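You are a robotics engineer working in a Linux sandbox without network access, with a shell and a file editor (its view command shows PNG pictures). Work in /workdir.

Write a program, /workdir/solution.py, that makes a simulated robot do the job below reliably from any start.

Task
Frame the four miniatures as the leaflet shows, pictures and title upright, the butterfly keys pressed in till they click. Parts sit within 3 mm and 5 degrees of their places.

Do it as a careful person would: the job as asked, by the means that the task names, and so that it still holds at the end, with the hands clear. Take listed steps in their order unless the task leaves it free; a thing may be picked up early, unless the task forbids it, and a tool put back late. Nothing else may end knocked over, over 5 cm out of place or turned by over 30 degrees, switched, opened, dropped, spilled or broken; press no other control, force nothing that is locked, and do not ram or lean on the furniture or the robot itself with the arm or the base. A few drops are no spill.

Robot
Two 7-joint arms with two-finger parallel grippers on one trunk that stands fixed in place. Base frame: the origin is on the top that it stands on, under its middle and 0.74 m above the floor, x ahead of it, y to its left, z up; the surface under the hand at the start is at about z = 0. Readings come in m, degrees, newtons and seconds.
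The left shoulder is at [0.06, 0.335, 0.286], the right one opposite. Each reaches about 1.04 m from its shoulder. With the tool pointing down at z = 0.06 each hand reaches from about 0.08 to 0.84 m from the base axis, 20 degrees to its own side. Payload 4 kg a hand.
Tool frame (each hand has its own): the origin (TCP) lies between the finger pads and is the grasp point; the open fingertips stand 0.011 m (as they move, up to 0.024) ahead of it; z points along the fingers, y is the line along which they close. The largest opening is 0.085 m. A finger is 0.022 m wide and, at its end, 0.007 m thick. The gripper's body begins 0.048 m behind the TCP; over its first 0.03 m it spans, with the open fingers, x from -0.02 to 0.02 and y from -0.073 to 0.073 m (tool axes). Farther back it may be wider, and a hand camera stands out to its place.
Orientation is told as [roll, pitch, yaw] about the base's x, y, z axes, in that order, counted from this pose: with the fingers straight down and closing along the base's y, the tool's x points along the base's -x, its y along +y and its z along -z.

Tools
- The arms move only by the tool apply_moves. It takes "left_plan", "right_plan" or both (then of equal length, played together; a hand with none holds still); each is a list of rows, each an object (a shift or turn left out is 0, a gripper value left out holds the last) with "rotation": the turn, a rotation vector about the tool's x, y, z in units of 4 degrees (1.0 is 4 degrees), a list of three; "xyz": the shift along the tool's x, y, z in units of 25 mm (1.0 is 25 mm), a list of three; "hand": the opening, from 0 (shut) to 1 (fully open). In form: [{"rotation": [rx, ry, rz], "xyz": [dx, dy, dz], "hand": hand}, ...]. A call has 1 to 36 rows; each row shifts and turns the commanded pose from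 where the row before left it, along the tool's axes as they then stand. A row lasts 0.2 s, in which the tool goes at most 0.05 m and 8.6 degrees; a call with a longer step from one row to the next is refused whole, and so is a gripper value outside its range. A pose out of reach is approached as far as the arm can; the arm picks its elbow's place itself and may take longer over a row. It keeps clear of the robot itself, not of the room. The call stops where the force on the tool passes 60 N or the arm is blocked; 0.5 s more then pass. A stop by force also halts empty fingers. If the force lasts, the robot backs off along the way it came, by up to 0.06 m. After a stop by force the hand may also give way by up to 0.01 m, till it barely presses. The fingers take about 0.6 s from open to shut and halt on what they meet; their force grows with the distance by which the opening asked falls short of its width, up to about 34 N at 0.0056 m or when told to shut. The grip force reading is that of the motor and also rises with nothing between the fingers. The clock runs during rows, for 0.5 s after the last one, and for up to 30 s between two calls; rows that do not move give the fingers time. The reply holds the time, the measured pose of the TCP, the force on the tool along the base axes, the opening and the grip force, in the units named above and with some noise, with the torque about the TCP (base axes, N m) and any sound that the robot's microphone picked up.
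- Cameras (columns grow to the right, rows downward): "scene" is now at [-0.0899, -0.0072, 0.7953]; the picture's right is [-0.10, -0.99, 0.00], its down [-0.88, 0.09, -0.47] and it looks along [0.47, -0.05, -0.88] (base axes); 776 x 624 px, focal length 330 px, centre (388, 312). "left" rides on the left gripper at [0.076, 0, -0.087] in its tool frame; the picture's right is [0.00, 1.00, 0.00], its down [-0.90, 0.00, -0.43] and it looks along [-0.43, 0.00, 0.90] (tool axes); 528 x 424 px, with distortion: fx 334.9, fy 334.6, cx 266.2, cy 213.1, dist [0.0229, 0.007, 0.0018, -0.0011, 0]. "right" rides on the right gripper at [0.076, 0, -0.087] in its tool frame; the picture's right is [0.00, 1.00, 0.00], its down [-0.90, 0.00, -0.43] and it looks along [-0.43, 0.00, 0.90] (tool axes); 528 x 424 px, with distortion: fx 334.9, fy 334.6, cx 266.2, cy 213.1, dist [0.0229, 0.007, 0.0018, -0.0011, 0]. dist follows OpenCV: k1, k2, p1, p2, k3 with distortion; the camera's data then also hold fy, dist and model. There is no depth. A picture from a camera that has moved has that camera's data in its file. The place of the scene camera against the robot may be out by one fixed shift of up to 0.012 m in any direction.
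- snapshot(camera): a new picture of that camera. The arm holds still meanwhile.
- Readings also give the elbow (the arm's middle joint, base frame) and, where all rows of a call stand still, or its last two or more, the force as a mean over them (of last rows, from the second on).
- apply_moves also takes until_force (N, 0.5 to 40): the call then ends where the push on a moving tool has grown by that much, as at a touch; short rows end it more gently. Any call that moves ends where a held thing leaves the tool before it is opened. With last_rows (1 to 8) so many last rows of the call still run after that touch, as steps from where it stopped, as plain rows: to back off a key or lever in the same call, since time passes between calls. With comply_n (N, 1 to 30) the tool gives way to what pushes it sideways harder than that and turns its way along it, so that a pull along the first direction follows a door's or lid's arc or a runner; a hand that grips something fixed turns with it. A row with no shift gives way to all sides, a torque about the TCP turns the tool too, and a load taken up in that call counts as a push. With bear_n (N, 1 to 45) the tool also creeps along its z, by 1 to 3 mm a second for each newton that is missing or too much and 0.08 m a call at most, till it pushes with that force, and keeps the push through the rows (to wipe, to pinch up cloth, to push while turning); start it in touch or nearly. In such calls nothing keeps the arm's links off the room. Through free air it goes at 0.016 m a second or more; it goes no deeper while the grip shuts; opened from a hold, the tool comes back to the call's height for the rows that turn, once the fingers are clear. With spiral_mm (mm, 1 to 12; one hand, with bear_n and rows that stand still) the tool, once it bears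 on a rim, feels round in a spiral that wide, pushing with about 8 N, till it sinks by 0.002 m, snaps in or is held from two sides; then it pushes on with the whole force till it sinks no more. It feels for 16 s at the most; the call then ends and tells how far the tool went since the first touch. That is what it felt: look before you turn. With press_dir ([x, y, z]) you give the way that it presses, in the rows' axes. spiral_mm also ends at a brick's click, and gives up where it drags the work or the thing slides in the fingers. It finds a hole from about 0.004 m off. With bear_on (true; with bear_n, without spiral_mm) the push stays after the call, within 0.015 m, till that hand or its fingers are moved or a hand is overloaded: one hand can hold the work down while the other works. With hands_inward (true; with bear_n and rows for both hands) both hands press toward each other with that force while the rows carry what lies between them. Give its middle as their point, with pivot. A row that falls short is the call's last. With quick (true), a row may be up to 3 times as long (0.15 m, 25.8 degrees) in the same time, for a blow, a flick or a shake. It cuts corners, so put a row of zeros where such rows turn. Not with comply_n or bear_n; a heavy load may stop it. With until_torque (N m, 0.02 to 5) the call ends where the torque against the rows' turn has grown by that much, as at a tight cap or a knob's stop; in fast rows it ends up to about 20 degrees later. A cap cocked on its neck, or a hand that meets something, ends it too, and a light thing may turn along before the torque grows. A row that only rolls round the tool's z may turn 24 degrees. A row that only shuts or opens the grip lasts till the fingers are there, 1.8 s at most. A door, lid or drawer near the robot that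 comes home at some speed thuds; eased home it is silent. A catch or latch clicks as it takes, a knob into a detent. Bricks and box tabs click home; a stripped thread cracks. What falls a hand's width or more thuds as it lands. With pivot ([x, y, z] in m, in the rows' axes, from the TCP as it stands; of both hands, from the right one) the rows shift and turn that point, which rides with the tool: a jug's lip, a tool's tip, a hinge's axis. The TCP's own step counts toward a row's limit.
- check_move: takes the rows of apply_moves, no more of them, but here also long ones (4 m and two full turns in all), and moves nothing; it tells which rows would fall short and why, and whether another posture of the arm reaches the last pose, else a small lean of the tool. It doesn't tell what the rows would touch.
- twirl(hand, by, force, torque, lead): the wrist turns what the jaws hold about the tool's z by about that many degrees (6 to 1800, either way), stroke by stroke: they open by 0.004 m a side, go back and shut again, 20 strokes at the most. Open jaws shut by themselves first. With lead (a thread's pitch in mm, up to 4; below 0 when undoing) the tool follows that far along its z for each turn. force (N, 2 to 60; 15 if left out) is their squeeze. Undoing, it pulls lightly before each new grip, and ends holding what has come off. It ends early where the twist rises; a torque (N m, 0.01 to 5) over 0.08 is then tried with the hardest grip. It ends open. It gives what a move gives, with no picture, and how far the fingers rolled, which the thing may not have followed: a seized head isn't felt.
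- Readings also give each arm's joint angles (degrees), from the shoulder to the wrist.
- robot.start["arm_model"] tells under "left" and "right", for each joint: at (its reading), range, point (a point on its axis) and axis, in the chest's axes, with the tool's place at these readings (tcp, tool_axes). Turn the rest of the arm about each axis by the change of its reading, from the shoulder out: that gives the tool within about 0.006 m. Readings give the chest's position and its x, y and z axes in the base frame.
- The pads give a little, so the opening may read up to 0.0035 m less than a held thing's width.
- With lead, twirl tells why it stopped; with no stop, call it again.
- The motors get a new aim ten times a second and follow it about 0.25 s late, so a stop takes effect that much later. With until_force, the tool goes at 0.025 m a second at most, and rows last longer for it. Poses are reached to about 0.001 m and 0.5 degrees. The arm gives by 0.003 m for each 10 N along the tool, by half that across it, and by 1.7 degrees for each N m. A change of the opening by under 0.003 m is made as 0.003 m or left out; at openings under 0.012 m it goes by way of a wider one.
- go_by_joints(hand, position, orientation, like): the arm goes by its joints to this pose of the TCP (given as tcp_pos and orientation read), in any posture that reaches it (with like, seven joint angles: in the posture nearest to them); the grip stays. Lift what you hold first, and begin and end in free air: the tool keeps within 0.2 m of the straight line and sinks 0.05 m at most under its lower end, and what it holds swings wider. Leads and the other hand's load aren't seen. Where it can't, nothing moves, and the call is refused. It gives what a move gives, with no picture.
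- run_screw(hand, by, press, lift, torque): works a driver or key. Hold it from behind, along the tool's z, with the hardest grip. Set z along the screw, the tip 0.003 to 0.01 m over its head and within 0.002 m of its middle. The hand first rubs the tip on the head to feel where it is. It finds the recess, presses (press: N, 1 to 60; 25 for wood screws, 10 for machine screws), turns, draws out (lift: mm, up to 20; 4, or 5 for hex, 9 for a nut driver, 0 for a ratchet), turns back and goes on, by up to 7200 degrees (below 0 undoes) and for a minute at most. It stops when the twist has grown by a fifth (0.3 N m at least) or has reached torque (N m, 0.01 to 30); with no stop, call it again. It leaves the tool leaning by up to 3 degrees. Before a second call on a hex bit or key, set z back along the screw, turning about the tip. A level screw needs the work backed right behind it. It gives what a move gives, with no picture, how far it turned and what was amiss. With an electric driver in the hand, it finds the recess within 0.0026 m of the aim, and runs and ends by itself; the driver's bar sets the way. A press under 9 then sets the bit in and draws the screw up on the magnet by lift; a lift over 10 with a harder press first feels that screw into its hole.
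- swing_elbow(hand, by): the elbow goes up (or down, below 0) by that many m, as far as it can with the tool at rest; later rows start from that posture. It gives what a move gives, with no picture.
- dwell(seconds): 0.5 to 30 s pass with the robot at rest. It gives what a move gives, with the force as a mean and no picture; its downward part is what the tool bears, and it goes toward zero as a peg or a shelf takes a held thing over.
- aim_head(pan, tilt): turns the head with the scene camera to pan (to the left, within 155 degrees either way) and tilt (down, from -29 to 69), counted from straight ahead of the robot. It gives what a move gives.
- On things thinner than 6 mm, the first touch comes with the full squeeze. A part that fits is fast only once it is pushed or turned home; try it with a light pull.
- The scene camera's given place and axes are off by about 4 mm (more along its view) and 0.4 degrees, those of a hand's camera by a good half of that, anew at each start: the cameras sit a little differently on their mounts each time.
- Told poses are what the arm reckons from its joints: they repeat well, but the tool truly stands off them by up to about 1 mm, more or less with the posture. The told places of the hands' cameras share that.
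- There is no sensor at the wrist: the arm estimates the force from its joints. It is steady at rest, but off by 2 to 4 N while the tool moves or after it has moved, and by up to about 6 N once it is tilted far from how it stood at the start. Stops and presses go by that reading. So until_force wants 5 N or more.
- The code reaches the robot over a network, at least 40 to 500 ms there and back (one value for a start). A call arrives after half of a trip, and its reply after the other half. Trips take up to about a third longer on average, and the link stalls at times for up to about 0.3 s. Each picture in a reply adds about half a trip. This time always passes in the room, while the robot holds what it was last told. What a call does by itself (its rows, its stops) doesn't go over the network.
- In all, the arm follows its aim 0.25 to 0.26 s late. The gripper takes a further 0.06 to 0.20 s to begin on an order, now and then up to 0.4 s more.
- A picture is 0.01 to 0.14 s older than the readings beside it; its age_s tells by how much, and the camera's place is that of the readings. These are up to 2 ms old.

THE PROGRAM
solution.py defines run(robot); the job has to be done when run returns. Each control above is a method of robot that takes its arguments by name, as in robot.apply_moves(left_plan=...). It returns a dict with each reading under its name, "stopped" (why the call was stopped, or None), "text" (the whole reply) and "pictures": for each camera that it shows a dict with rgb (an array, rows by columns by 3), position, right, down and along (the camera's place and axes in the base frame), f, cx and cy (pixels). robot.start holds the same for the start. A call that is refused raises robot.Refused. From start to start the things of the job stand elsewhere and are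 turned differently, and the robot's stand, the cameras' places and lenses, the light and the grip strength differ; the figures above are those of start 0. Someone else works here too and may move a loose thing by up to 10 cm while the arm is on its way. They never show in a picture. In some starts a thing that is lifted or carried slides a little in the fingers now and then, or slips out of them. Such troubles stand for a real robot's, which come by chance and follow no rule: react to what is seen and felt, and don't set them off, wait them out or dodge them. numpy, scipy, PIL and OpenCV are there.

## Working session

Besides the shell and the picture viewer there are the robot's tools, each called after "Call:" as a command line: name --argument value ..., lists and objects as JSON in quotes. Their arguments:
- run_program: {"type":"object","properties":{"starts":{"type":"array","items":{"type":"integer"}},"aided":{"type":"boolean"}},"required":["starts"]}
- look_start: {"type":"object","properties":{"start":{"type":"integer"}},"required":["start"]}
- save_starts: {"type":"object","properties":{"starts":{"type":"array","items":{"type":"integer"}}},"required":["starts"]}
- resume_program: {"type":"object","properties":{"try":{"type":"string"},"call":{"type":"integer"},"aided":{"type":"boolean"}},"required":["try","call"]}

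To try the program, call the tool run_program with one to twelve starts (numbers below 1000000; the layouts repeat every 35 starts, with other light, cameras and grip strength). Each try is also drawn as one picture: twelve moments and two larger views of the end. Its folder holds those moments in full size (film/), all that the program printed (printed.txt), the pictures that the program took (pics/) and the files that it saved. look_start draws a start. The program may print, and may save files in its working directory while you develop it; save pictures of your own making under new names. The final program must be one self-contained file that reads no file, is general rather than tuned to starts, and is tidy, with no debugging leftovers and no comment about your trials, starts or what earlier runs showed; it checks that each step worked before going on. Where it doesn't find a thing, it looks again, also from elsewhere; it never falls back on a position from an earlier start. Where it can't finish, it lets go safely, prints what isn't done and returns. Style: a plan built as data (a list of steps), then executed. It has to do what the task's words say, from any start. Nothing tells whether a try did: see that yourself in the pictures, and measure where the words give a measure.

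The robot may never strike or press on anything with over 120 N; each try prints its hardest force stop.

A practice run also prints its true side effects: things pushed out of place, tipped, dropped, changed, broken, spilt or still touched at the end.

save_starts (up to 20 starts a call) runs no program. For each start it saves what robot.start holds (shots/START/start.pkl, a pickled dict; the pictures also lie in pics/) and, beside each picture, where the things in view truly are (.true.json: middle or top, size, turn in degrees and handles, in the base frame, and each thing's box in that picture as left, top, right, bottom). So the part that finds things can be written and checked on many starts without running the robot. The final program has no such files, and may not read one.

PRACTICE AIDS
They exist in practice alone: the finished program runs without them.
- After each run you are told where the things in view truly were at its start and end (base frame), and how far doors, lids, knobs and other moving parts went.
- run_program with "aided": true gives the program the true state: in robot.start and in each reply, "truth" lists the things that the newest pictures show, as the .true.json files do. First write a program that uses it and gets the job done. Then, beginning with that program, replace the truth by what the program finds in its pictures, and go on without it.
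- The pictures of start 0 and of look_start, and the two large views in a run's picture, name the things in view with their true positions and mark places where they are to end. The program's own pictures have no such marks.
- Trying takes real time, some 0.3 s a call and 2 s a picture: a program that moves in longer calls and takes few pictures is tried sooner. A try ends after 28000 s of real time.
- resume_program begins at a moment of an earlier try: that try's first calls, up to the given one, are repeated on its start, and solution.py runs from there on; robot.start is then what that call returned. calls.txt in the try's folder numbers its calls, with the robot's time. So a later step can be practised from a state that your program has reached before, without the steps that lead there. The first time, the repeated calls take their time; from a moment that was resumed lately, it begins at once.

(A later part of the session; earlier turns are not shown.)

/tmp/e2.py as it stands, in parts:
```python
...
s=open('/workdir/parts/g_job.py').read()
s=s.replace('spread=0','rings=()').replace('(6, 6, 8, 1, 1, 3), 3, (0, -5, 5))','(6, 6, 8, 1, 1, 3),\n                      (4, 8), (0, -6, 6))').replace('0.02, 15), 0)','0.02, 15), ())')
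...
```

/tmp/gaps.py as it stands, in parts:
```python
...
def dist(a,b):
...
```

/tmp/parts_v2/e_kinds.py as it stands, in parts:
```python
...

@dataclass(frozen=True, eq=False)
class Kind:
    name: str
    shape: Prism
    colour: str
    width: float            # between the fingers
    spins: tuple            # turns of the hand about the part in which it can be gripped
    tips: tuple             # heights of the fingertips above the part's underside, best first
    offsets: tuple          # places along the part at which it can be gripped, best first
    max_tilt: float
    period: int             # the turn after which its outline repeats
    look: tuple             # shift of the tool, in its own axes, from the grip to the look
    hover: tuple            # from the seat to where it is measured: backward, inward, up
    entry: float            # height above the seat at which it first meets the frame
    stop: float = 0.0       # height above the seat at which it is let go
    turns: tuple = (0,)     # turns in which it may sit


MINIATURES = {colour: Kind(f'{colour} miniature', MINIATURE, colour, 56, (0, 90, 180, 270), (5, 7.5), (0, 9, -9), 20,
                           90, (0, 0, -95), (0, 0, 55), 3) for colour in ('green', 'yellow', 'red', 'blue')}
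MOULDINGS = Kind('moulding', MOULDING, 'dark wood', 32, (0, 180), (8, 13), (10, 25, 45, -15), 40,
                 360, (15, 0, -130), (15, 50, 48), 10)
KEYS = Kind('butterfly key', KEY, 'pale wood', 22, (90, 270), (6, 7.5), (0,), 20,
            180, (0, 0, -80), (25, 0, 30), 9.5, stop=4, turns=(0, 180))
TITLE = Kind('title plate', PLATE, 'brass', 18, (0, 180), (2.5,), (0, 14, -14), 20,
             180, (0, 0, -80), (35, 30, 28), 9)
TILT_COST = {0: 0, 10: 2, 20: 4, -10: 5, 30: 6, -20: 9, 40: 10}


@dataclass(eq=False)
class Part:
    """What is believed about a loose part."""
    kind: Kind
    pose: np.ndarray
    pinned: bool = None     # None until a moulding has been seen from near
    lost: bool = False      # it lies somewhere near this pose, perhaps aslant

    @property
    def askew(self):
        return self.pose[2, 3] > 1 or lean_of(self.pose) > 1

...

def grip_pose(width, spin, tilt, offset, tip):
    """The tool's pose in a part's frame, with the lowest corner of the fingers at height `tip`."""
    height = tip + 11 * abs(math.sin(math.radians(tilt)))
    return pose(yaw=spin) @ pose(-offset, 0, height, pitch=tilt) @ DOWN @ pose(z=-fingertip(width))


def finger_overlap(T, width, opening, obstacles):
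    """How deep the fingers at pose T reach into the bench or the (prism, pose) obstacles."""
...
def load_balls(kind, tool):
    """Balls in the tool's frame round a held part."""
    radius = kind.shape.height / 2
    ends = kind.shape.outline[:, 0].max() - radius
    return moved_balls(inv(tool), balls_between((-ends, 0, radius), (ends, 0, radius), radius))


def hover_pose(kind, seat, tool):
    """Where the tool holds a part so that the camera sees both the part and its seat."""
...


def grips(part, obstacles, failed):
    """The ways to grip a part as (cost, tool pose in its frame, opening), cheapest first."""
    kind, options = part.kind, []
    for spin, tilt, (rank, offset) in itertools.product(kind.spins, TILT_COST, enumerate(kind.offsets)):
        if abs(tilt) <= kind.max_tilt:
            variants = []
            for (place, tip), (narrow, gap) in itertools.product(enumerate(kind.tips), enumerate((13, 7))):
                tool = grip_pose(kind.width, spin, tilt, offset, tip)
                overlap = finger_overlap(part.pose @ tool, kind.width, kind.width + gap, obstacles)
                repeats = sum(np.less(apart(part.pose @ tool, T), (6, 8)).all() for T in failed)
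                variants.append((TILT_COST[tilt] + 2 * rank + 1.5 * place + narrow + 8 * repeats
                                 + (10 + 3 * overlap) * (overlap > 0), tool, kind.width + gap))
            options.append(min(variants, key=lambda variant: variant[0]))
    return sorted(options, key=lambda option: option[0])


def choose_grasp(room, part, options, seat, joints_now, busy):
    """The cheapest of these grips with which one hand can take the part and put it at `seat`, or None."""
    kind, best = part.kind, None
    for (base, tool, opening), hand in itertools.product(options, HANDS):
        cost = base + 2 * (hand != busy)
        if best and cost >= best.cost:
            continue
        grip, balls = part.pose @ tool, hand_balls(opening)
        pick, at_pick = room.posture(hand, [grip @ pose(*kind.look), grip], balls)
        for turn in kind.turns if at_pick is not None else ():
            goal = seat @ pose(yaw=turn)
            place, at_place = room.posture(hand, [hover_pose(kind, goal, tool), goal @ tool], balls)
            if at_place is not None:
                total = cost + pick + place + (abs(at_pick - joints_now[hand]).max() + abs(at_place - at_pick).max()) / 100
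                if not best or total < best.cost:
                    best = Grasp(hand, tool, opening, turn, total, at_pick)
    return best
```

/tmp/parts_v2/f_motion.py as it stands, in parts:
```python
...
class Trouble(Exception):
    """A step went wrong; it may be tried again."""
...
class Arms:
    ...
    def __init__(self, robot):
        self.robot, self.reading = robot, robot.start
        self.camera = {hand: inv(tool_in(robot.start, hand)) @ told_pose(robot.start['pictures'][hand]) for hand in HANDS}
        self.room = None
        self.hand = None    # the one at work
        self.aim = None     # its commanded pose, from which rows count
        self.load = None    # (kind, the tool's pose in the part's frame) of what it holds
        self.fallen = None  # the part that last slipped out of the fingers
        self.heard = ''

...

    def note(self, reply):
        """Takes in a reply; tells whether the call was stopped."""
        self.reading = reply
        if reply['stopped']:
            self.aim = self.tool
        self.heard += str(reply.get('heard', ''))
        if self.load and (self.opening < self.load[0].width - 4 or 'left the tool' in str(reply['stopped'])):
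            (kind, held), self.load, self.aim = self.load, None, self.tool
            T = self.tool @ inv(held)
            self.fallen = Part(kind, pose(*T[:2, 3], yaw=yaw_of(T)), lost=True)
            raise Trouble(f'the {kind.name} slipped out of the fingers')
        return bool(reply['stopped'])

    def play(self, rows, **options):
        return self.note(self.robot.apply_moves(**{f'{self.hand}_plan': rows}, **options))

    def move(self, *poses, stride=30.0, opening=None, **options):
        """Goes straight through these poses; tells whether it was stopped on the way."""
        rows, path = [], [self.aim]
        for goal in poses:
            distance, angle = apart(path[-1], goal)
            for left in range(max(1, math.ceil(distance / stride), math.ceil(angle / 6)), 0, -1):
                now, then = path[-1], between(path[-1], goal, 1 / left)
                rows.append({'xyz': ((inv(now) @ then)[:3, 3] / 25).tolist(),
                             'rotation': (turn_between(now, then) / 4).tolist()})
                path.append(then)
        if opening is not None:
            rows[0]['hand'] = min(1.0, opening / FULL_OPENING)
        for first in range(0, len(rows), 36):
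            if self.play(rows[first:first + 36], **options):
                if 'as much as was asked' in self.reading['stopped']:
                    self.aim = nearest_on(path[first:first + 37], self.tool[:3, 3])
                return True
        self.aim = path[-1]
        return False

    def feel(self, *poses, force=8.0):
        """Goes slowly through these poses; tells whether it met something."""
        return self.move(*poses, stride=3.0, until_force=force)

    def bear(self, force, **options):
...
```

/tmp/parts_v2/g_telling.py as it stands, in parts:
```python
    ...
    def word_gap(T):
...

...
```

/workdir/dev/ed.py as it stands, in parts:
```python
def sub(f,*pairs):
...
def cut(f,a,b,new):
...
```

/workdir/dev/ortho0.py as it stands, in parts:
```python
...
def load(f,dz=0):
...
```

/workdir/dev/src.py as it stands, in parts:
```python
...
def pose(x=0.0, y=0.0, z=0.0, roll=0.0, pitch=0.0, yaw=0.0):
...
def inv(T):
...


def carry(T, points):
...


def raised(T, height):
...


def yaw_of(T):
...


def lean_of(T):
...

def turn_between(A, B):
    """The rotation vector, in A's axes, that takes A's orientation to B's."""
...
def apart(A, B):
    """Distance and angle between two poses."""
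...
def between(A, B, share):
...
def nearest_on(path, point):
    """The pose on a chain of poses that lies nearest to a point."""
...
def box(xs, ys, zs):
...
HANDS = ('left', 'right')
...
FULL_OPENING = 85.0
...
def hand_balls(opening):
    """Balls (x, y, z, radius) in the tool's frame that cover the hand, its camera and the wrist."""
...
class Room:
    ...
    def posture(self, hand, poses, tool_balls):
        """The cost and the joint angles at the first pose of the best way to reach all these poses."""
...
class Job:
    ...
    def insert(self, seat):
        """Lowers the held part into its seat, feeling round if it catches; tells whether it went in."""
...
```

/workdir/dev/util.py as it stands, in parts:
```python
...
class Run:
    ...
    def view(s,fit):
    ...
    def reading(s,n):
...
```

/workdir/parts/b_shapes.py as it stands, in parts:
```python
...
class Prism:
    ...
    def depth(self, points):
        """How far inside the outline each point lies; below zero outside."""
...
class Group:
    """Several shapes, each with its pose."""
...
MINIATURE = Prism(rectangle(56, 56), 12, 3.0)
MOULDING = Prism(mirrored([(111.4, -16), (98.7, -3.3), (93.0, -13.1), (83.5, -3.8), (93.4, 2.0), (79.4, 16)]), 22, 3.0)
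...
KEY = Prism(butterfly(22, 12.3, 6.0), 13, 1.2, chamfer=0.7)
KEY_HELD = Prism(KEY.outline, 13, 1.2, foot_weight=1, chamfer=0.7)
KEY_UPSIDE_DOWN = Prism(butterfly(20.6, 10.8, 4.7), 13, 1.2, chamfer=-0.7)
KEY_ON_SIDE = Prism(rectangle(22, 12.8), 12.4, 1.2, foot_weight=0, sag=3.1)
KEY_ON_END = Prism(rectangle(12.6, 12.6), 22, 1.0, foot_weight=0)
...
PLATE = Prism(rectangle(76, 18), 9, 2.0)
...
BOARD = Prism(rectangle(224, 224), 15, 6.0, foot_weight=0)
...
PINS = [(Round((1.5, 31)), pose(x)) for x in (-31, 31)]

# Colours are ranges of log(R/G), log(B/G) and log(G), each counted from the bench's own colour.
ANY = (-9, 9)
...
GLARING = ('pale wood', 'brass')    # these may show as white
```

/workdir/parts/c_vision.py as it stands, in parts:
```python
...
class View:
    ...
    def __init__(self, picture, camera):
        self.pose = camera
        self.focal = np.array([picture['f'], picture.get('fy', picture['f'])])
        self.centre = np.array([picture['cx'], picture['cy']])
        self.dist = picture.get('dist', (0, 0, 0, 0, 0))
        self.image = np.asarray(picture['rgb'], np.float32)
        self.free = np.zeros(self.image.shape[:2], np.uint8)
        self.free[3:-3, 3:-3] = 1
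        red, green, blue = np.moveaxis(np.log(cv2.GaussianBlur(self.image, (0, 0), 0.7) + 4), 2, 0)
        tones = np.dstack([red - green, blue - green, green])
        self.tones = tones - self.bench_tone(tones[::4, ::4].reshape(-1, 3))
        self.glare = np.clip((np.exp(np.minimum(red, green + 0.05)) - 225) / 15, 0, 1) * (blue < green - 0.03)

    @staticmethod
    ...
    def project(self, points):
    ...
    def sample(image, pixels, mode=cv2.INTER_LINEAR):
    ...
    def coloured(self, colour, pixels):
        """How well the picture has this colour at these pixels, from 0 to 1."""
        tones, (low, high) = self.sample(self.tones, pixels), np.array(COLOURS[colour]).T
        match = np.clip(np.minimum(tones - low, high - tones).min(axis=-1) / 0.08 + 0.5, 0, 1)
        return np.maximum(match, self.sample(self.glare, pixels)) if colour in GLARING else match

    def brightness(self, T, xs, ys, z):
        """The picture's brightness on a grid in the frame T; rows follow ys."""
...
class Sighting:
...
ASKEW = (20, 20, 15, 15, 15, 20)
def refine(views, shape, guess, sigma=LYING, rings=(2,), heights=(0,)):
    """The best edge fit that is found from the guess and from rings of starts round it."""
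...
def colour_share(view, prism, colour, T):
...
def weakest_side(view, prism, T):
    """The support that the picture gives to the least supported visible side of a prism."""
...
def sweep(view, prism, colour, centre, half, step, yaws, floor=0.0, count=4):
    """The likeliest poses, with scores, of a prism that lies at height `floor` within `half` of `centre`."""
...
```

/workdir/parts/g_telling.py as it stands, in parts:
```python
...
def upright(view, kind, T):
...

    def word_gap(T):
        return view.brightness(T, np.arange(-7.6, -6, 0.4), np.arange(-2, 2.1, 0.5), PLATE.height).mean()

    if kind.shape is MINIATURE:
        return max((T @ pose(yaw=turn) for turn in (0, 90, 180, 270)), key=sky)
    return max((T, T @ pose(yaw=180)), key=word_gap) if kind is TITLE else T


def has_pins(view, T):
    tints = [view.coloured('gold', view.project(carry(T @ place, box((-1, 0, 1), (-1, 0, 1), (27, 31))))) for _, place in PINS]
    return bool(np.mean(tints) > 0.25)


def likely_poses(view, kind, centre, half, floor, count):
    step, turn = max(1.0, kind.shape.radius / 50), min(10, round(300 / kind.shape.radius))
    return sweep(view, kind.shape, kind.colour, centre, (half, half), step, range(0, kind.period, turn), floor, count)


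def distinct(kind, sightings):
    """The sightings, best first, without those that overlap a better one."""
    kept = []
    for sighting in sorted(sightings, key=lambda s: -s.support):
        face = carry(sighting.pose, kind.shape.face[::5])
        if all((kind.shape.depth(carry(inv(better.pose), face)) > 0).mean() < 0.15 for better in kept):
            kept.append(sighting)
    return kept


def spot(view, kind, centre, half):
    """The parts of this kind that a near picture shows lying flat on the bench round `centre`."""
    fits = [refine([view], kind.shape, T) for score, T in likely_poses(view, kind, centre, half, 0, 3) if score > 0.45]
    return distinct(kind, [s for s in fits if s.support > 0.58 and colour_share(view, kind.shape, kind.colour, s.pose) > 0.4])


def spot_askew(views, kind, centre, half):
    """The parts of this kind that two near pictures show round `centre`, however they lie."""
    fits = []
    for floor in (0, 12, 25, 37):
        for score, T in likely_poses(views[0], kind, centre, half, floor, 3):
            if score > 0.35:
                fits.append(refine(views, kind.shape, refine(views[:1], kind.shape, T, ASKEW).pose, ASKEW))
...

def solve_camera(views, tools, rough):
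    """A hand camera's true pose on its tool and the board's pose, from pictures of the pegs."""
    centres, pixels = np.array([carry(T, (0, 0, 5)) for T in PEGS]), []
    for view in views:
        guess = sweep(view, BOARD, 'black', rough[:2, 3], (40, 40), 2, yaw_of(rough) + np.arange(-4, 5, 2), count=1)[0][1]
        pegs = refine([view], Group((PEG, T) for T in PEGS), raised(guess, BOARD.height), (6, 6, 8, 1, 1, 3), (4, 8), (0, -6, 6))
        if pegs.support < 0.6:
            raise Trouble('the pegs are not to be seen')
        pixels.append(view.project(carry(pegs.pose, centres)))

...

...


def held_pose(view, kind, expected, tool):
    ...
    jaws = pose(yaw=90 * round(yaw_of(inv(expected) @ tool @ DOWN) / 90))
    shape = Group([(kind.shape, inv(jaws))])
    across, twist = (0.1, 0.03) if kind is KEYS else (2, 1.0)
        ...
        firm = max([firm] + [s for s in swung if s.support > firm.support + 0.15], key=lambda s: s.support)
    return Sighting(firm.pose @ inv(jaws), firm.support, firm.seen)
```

View /tmp/m.png

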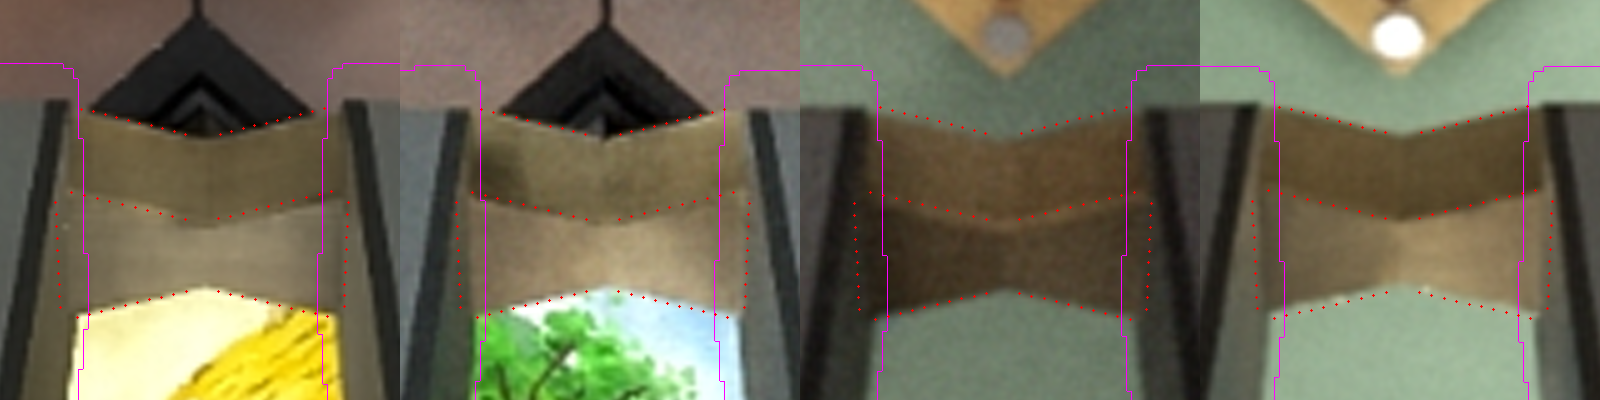

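```bash
cd /workdir; python3 - <<'E'
import sys; sys.path.insert(0,'dev')
from ed import *
cut('parts/b_shapes.py','# Colours are ranges',None,'''# A colour is one or more ranges of log(R/G), log(B/G) and log(G), each counted from the bench's own colour.
ANY = (-9, 9)
GLARE = ((0.07, 0.50), (-1.1, 0.12), (0.15, 9))
COLOURS = {
    'green': [((-9, -0.10), (-9, -0.28), ANY)],
    'yellow': [((0.10, 0.60), (-9, -0.80), (-0.1, 9))],
    'red': [((0.72, 9), (-9, 0.15), ANY)],
    'blue': [((-9, 0.10), (0.25, 9), (-1.0, 9))],
    'dark wood': [((0.24, 0.85), (-0.32, 0.30), (-9, -0.12))],
    'pale wood': [((0.15, 0.48), (-0.40, 0.02), (-0.15, 9)), GLARE],
    'brass': [((0.17, 0.55), (-1.1, -0.30), (-0.55, 9)), GLARE],
    'black': [((-0.1, 0.35), (-0.1, 0.5), (-9, -0.45))],
    'paper': [((0.04, 0.35), (0.0, 0.35), (-0.05, 9))],
}


''')
sub('parts/c_vision.py',
"""        self.glare = np.clip((np.exp(np.minimum(red, green + 0.05)) - 225) / 15, 0, 1) * (blue < green - 0.03)
""","",
"""        tones, (low, high) = self.sample(self.tones, pixels), np.array(COLOURS[colour]).T
        match = np.clip(np.minimum(tones - low, high - tones).min(axis=-1) / 0.08 + 0.5, 0, 1)
        return np.maximum(match, self.sample(self.glare, pixels)) if colour in GLARING else match
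""","""        tones = self.sample(self.tones, pixels)
        inside = [np.minimum(tones - low, high - tones).min(axis=-1) for low, high in np.swapaxes(COLOURS[colour], 1, 2)]
        return np.clip(np.max(inside, axis=0) / 0.08 + 0.5, 0, 1)
""")

cut('parts/e_kinds.py','@dataclass(frozen=True, eq=False)\nclass Kind:','def grip_pose','''@dataclass(frozen=True, eq=False)
class Kind:
    name: str
    shape: Prism
    colour: str
    spins: dict             # turns of the hand about the part in which it can be gripped, with their costs
    tips: tuple             # heights of the fingertips above the part's underside, best first
    offsets: tuple          # places along the part at which it can be gripped, best first
    max_tilt: float
    period: int             # the turn after which its outline repeats
    look: tuple             # shift of the tool, in its own axes, from the grip to the look
    hover: tuple            # from the seat to where it is measured: backward, inward, up
    entry: float            # height above the seat at which it first meets the frame
    stop: float = 0.0       # height above the seat at which it is let go
    turns: tuple = (0,)     # turns in which it may sit
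    tumbled: bool = False   # it has to be rolled over before it can be fitted


MINIATURES = {colour: Kind(f'{colour} miniature', MINIATURE, colour, {0: 0, 90: 0, 180: 0, 270: 0}, (5, 7.5), (0, 9, -9), 20,
                           90, (0, 0, -95), (0, 0, 55), 3) for colour in ('green', 'yellow', 'red', 'blue')}
MOULDINGS = Kind('moulding', MOULDING, 'dark wood', {0: 0, 180: 0}, (8, 13), (10, 25, 45, -15), 40,
                 360, (15, 0, -130), (15, 50, 48), 10)
KEYS = Kind('butterfly key', KEY, 'pale wood', {90: 0, 270: 0, 0: 14, 180: 14}, (6, 7.5), (0,), 20,
            180, (0, 0, -80), (25, 0, 30), 9.5, stop=4, turns=(0, 180))
TUMBLED_KEYS = [replace(KEYS, shape=shape, tips=(2.5, 7.5, 10.5), max_tilt=40, turns=(0,), tumbled=True)
                for shape in (KEY_UPSIDE_DOWN, KEY_ON_SIDE, KEY_ON_END)]
TITLE = Kind('title plate', PLATE, 'brass', {0: 0, 180: 0, 90: 18, 270: 18}, (2.5,), (0, 14, -14), 20,
             180, (0, 0, -80), (35, 30, 28), 9)
TILT_COST = {0: 0, 10: 2, 20: 4, -10: 5, 30: 6, -20: 9, 40: 10}
ROLL = 70   # a key that is set down rolled this far tips onto its next face


@dataclass(eq=False)
class Part:
    """What is believed about a loose part."""
    kind: Kind
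    pose: np.ndarray
    pinned: bool = None     # None until a moulding has been seen from near
    lost: bool = False      # it may lie somewhere near this pose, in any way

    @property
    def askew(self):
        return self.pose[2, 3] > 1 or lean_of(self.pose) > 1


@dataclass
class Grasp:
    tool: np.ndarray        # the tool's pose in the part's frame
    width: float            # of the part between the fingers
    opening: float          # of the fingers as they come down
    cost: float
    hand: str = None
    turn: int = 0           # of the part in its seat
    joints: np.ndarray = None       # at the look before the grip
    stopover: np.ndarray = None     # where the part is laid down, if it cannot go straight to its seat


def rolled(kind, T):
    """A part that lies at T, rolled about its length so that it stands on an edge."""
    middle = pose(z=kind.shape.height / 2)
    R = T @ middle @ pose(roll=ROLL) @ inv(middle)
    return raised(R, -carry(R, kind.shape.corners)[:, 2].min())


''')
cut('parts/e_kinds.py','def grips(',None,'''def grips(part, obstacles, failed):
    """The ways to grip a part, cheapest first."""
    kind, options = part.kind, []
    for spin, tilt, (rank, offset) in itertools.product(kind.spins, TILT_COST, enumerate(kind.offsets)):
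        length, width = 2 * np.roll(kind.shape.half, spin // 90)
        if abs(tilt) <= kind.max_tilt and abs(offset) < length / 2:
            variants = []
            for (place, tip), (narrow, gap) in itertools.product(enumerate(kind.tips), enumerate((13, 7))):
                tool, opening = grip_pose(width, spin, tilt, offset, tip), min(width + gap, FULL_OPENING)
                overlap = finger_overlap(part.pose @ tool, width, opening, obstacles)
                repeats = sum(np.less(apart(part.pose @ tool, T), (6, 8)).all() for T in failed)
                variants.append(Grasp(tool, width, opening, kind.spins[spin] + TILT_COST[tilt] + 2 * rank + 1.5 * place
                                      + narrow + 8 * repeats + (12 + 3 * overlap) * (overlap > 0)))
            options.append(min(variants, key=lambda grasp: grasp.cost))
    return sorted(options, key=lambda grasp: grasp.cost)


def choose_grasp(room, part, options, seat, joints_now, busy):
    """The cheapest of these grips with which one hand can take the part and put it at `seat`, or None."""
    kind, best = part.kind, None
    for grasp, hand in itertools.product(options, HANDS):
        cost = grasp.cost + 2 * (hand != busy)
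        tilt, roll = np.degrees(np.arcsin((seat @ grasp.tool)[2, :2]))
        if best and cost >= best.cost or not -31 < tilt < 51 or abs(roll) > 5:
            continue
        grip, balls = part.pose @ grasp.tool, hand_balls(grasp.opening)
        pick, at_pick = room.posture(hand, [grip @ pose(*kind.look), grip], balls)
        for turn in kind.turns if at_pick is not None else ():
            goal = seat @ pose(yaw=turn)
            place, at_place = room.posture(hand, [hover_pose(kind, goal, grasp.tool), goal @ grasp.tool], balls)
            if at_place is not None:
                total = cost + pick + place + (abs(at_pick - joints_now[hand]).max() + abs(at_place - at_pick).max()) / 100
                if not best or total < best.cost:
                    best = replace(grasp, cost=total, hand=hand, turn=turn, joints=at_pick)
    return best


''')
sub('parts/e_kinds.py','ends = kind.shape.outline[:, 0].max() - radius','ends = max(0, kind.shape.half[0] - radius)')

sub('parts/f_motion.py',
"""        self.fallen = None  # the part that last slipped out of the fingers
""","""        self.width = None   # of what it holds
        self.fallen = []    # where the part that last slipped out of the fingers may be
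""")
cut('parts/f_motion.py','    def note(','    def feel(','''    def note(self, reply):
        """Takes in a reply; tells whether the call was stopped."""
        before, self.reading = self.tool, reply
        if reply['stopped']:
            self.aim = self.tool
        self.heard += str(reply.get('heard', ''))
        if self.load and (self.opening < self.width - 4 or 'left the tool' in str(reply['stopped'])):
            kind, self.load, self.aim = self.load[0], None, self.tool
            way = math.dist(before[:2, 3], self.tool[:2, 3]) + 1
            self.fallen = [Part(kind, between(self.tool, before, min(back / way, 1)), lost=True)
                           for back in np.arange(50, way + 100, 120)]
            raise Trouble(f'the {kind.name} slipped out of the fingers')
        return bool(reply['stopped'])

    def play(self, rows, **options):
        return self.note(self.robot.apply_moves(**{f'{self.hand}_plan': rows}, **options))

    def move(self, *poses, stride=30.0, opening=None, again=True, **options):
        """Goes straight through these poses; tells whether it was stopped on the way."""
        rows, path = [], [self.aim]
        for goal in poses:
            distance, angle = apart(path[-1], goal)
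            for left in range(max(1, math.ceil(distance / stride), math.ceil(angle / 6)), 0, -1):
                now, then = path[-1], between(path[-1], goal, 1 / left)
                rows.append({'xyz': ((inv(now) @ then)[:3, 3] / 25).tolist(),
                             'rotation': (turn_between(now, then) / 4).tolist()})
                path.append(then)
        if opening is not None:
            rows[0]['hand'] = min(1.0, opening / FULL_OPENING)
        for first in range(0, len(rows), 36):
            stopped = self.play(rows[first:first + 36], **options)
            fell_short = 'out of reach' in self.reading['text']
            if stopped:
                if 'as much as was asked' in self.reading['stopped'] and not fell_short:
                    self.aim = nearest_on(path[first:first + 37], self.tool[:3, 3])
                return True
            if fell_short:
                self.aim = self.tool
                if again:
                    return self.move(poses[-1], stride=stride / 2, again=False, **options)
                if apart(self.tool, poses[-1])[0] > 2:
                    raise Trouble('the arm cannot get there')
                return False
        self.aim = path[-1]
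        return False

''')

cut('parts/g_telling.py','    def word_gap','def solve_camera','''    def word_gap(T):
        gap = np.arange(-7.6, -6, 0.4)
        return (view.brightness(T, gap, np.arange(-2, 2.1, 0.5), PLATE.height).mean()
                / view.brightness(T, gap, (-6, -5, 5, 6), PLATE.height).mean())

    if kind.shape is MINIATURE:
        return max((T @ pose(yaw=turn) for turn in (0, 90, 180, 270)), key=sky)
    return max((T, T @ pose(yaw=180)), key=word_gap) if kind is TITLE else T


def has_pins(view, T):
    """Whether something stands out from a moulding at both places of the pins."""
    def contrast(place):
        pin, beside = (view.sample(view.tones, view.project(carry(T @ place, points))) for points in
                       (box((-1.5, 0, 1.5), (-1.5, 0, 1.5), (24, 27, 30)), box((-16, -12, 12, 16), (-2, 0, 2), [MOULDING.height])))
        return np.percentile(np.linalg.norm(pin - np.median(beside, axis=0), axis=1), 80)

    return bool(min(contrast(place) for _, place in PINS) > 0.2)


def likely_poses(view, kind, centre, half, floor, least):
    step, turn = max(1.0, kind.shape.radius / 50), min(10, round(300 / kind.shape.radius))
    found = sweep(view, kind.shape, kind.colour, centre, (half, half), step, range(0, kind.period, turn), floor, 3)
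    return [T for score, T in found if score > least]


def genuine(view, kind, sighting):
    """Whether a sighting has the colour and all the sides of this kind of part."""
    return (sighting.support > (0.68 if kind.shape.radius < 20 else 0.56)
            and colour_share(view, kind.shape, kind.colour, sighting.pose) > 0.35
            and weakest_side(view, kind.shape, sighting.pose) > 0.22)


def distinct(found):
    """The (kind, sighting) pairs, likeliest first, without those that overlap a likelier one."""
    def likelihood(pair):
        kind, sighting = pair
        return sighting.support + 0.1 * (lean_of(sighting.pose) < 0.5) - 0.04 * kind.tumbled - 0.08 * (kind.shape is KEY_ON_END)

    kept = []
    for kind, sighting in sorted(found, key=likelihood, reverse=True):
        face = carry(sighting.pose, kind.shape.face[::5])
        if all((better.shape.depth(carry(inv(seen.pose), face)) > -2).mean() < 0.15 for better, seen in kept):
            kept.append((kind, sighting))
    return kept


def ground_under(prism, T, obstacles):
    """The heights of a prism's underside and of what lies beneath it."""
    points = carry(T, np.vstack([prism.feet[::2], prism.face[::12] * (1, 1, 0)]) * 0.94)
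    ground = np.zeros(len(points))
    for other_prism, P in obstacles:
        if math.dist(P[:2, 3], T[:2, 3]) < prism.radius + other_prism.radius:
            over = other_prism.depth(carry(inv(P), points)) > 0
            ground[over] = np.maximum(ground[over], P[2, 3] + other_prism.height)
    return points[:, 2], ground


def spot(views, kinds, centre, half, frame, others=None):
    """The parts of these kinds that near pictures show round `centre`, as (kind, sighting).

    With two pictures and the `others` that lie about, parts that rest on something are found too."""
    found = []
    for kind, floor in itertools.product(kinds, (0,) if others is None else (0, 12, 26, 37)):
        for T in likely_poses(views[0], kind, centre, half, floor, 0.45):
            ground = ground_under(kind.shape, T, frame)[1]
            if floor == 0 and (ground > 0).mean() < 0.15:
                found.append((kind, refine(views, kind.shape, T)))
            if others is not None and floor < ground_under(kind.shape, T, frame + others)[1].max() * 1.2 + 12 * ground.any():
                fit = refine(views, kind.shape, refine(views[:1], kind.shape, T, ASKEW).pose, ASKEW)
                underside, ground = ground_under(kind.shape, fit.pose, frame + others)
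                if ground.any() and -11 < (underside - ground).min() < 11 and underside.min() > -4:
                    if np.ptp(ground) == 0 and ground[0] > BOARD.height:
                        fit = refine(views, kind.shape, pose(*fit.pose[:2, 3], ground[0], yaw=yaw_of(fit.pose)), rings=(3,))
                    found.append((kind, fit))
    return distinct((kind, sighting) for kind, sighting in found if genuine(views[0], kind, sighting))


''')
cut('parts/g_telling.py','    shape = Group([(kind.shape, inv(jaws))])','    return Sighting(firm','''    shape = Group([(KEY_HELD if kind is KEYS else kind.shape, inv(jaws))])
    across, twist = (0.1, 0.03) if kind is KEYS else (2, 1.0)
    firm = refine([view], shape, expected @ jaws, (2, across, 0.1, 0.1, 0.1, twist), (1.5, 4))
    if firm.support < (0.45 if kind is KEYS else 0.7):
        swung = [refine([view], shape, expected @ jaws @ pose(pitch=pitch), (6, across, 5, 0.3, 10, twist), (3,), (0, -3, -6))
                 for pitch in (0, -6, 6)]
        firm = max([firm] + [s for s in swung if s.support > firm.support + 0.15], key=lambda s: s.support)
''')
E
for d in 1 2 3 4 5 6 7 8; do grep -E "fit held_pose" runs/010_start$d/log.txt | awk '{print $(NF-2)}' | tr '\n' ' ' | cut -c1-300; echo; done; grep -n -B6 "no free way" runs/010_start2/log.txt | cut -c1-200
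```

```text
0.87 0.86 0.85 0.91 0.64 0.84 0.85 0.80 0.76 0.79 0.84 0.86 0.93 0.75 

0.85 0.94 0.83 0.80 0.84 0.75 0.85 0.74 0.82 0.59 0.94 0.94 0.94 0.67 0.87 0.87 0.87 0.82 0.84 

0.80 0.86 0.90 0.74 0.78 0.73 0.83 0.81 0.80 0.90 0.69 0.91 0.91 0.91 

0.88 0.71 0.83 0.76 0.82 0.57 0.80 0.80 0.80 0.79 0.56 0.75 0.73 0.75 0.67 0.85 0.85 0.85 0.56 0.95 0.95 0.94 0.79 0.94 

0.85 0.76 0.84 0.89 0.82 0.75 0.86 0.85 0.52 0.99 0.99 0.99 0.71 0.80 0.56 0.60 0.60 0.61 0.79 

0.89 0.86 0.72 0.87 0.77 0.68 0.73 0.61 0.72 0.80 0.78 0.89 0.81 0.59 0.93 0.93 0.93 0.78 0.89 

0.85 0.94 0.93 0.89 0.83 0.79 0.78 0.79 0.74 0.62 0.86 0.85 0.86 0.64 0.86 0.86 0.86 0.73 0.91 

0.71 0.74 0.82 0.87 0.85 0.77 0.77 0.73 0.66 0.86 0.86 0.86 0.78 0.58 0.93 0.93 0.93 0.66 0.79 0.79 0.79 0.90 

92-59 apply r  t 170.7 [680.6, -372.6, 51.0] [-0.1, 0.0, 133.6] F [0.5, -0.9, -0.3] w 68.7 0.1 [-14, 59, -22, 63, 21, 62, -55]  
93-60 snapshot right
94-     fit pick MINIATURE [680.33, -373.08, -0.02, -0.0, 0.0, -46.23] d [0.33, -0.46, -0.01, 0.0, 0.0, 0.02] sup 0.84 seen 1.00
95-61 apply r {'until_force': 8.0} t 174.4 [680.7, -372.7, 24.1] [-0.1, 0.0, 133.6] F [-1.4, -1.2, -0.4] w 68.7 0.0 [-14, 61, -21, 64, 22, 59, -55]  
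96-62 apply r  t 176.5 [680.7, -372.7, 24.6] [-0.1, 0.0, 133.6] F [-1.6, -0.8, -0.3] w 56.1 30.7 [-14, 61, -21, 64, 22, 59, -55]  
97-63 apply r  t 178.4 [679.9, -373.4, 84.6] [-0.1, 0.0, 133.6] F [-1.6, -0.6, -1.7] w 56.1 31.0 [-14, 56, -22, 62, 20, 65, -54]  
98:>> fit the red miniature: there is no free way for the arm
```

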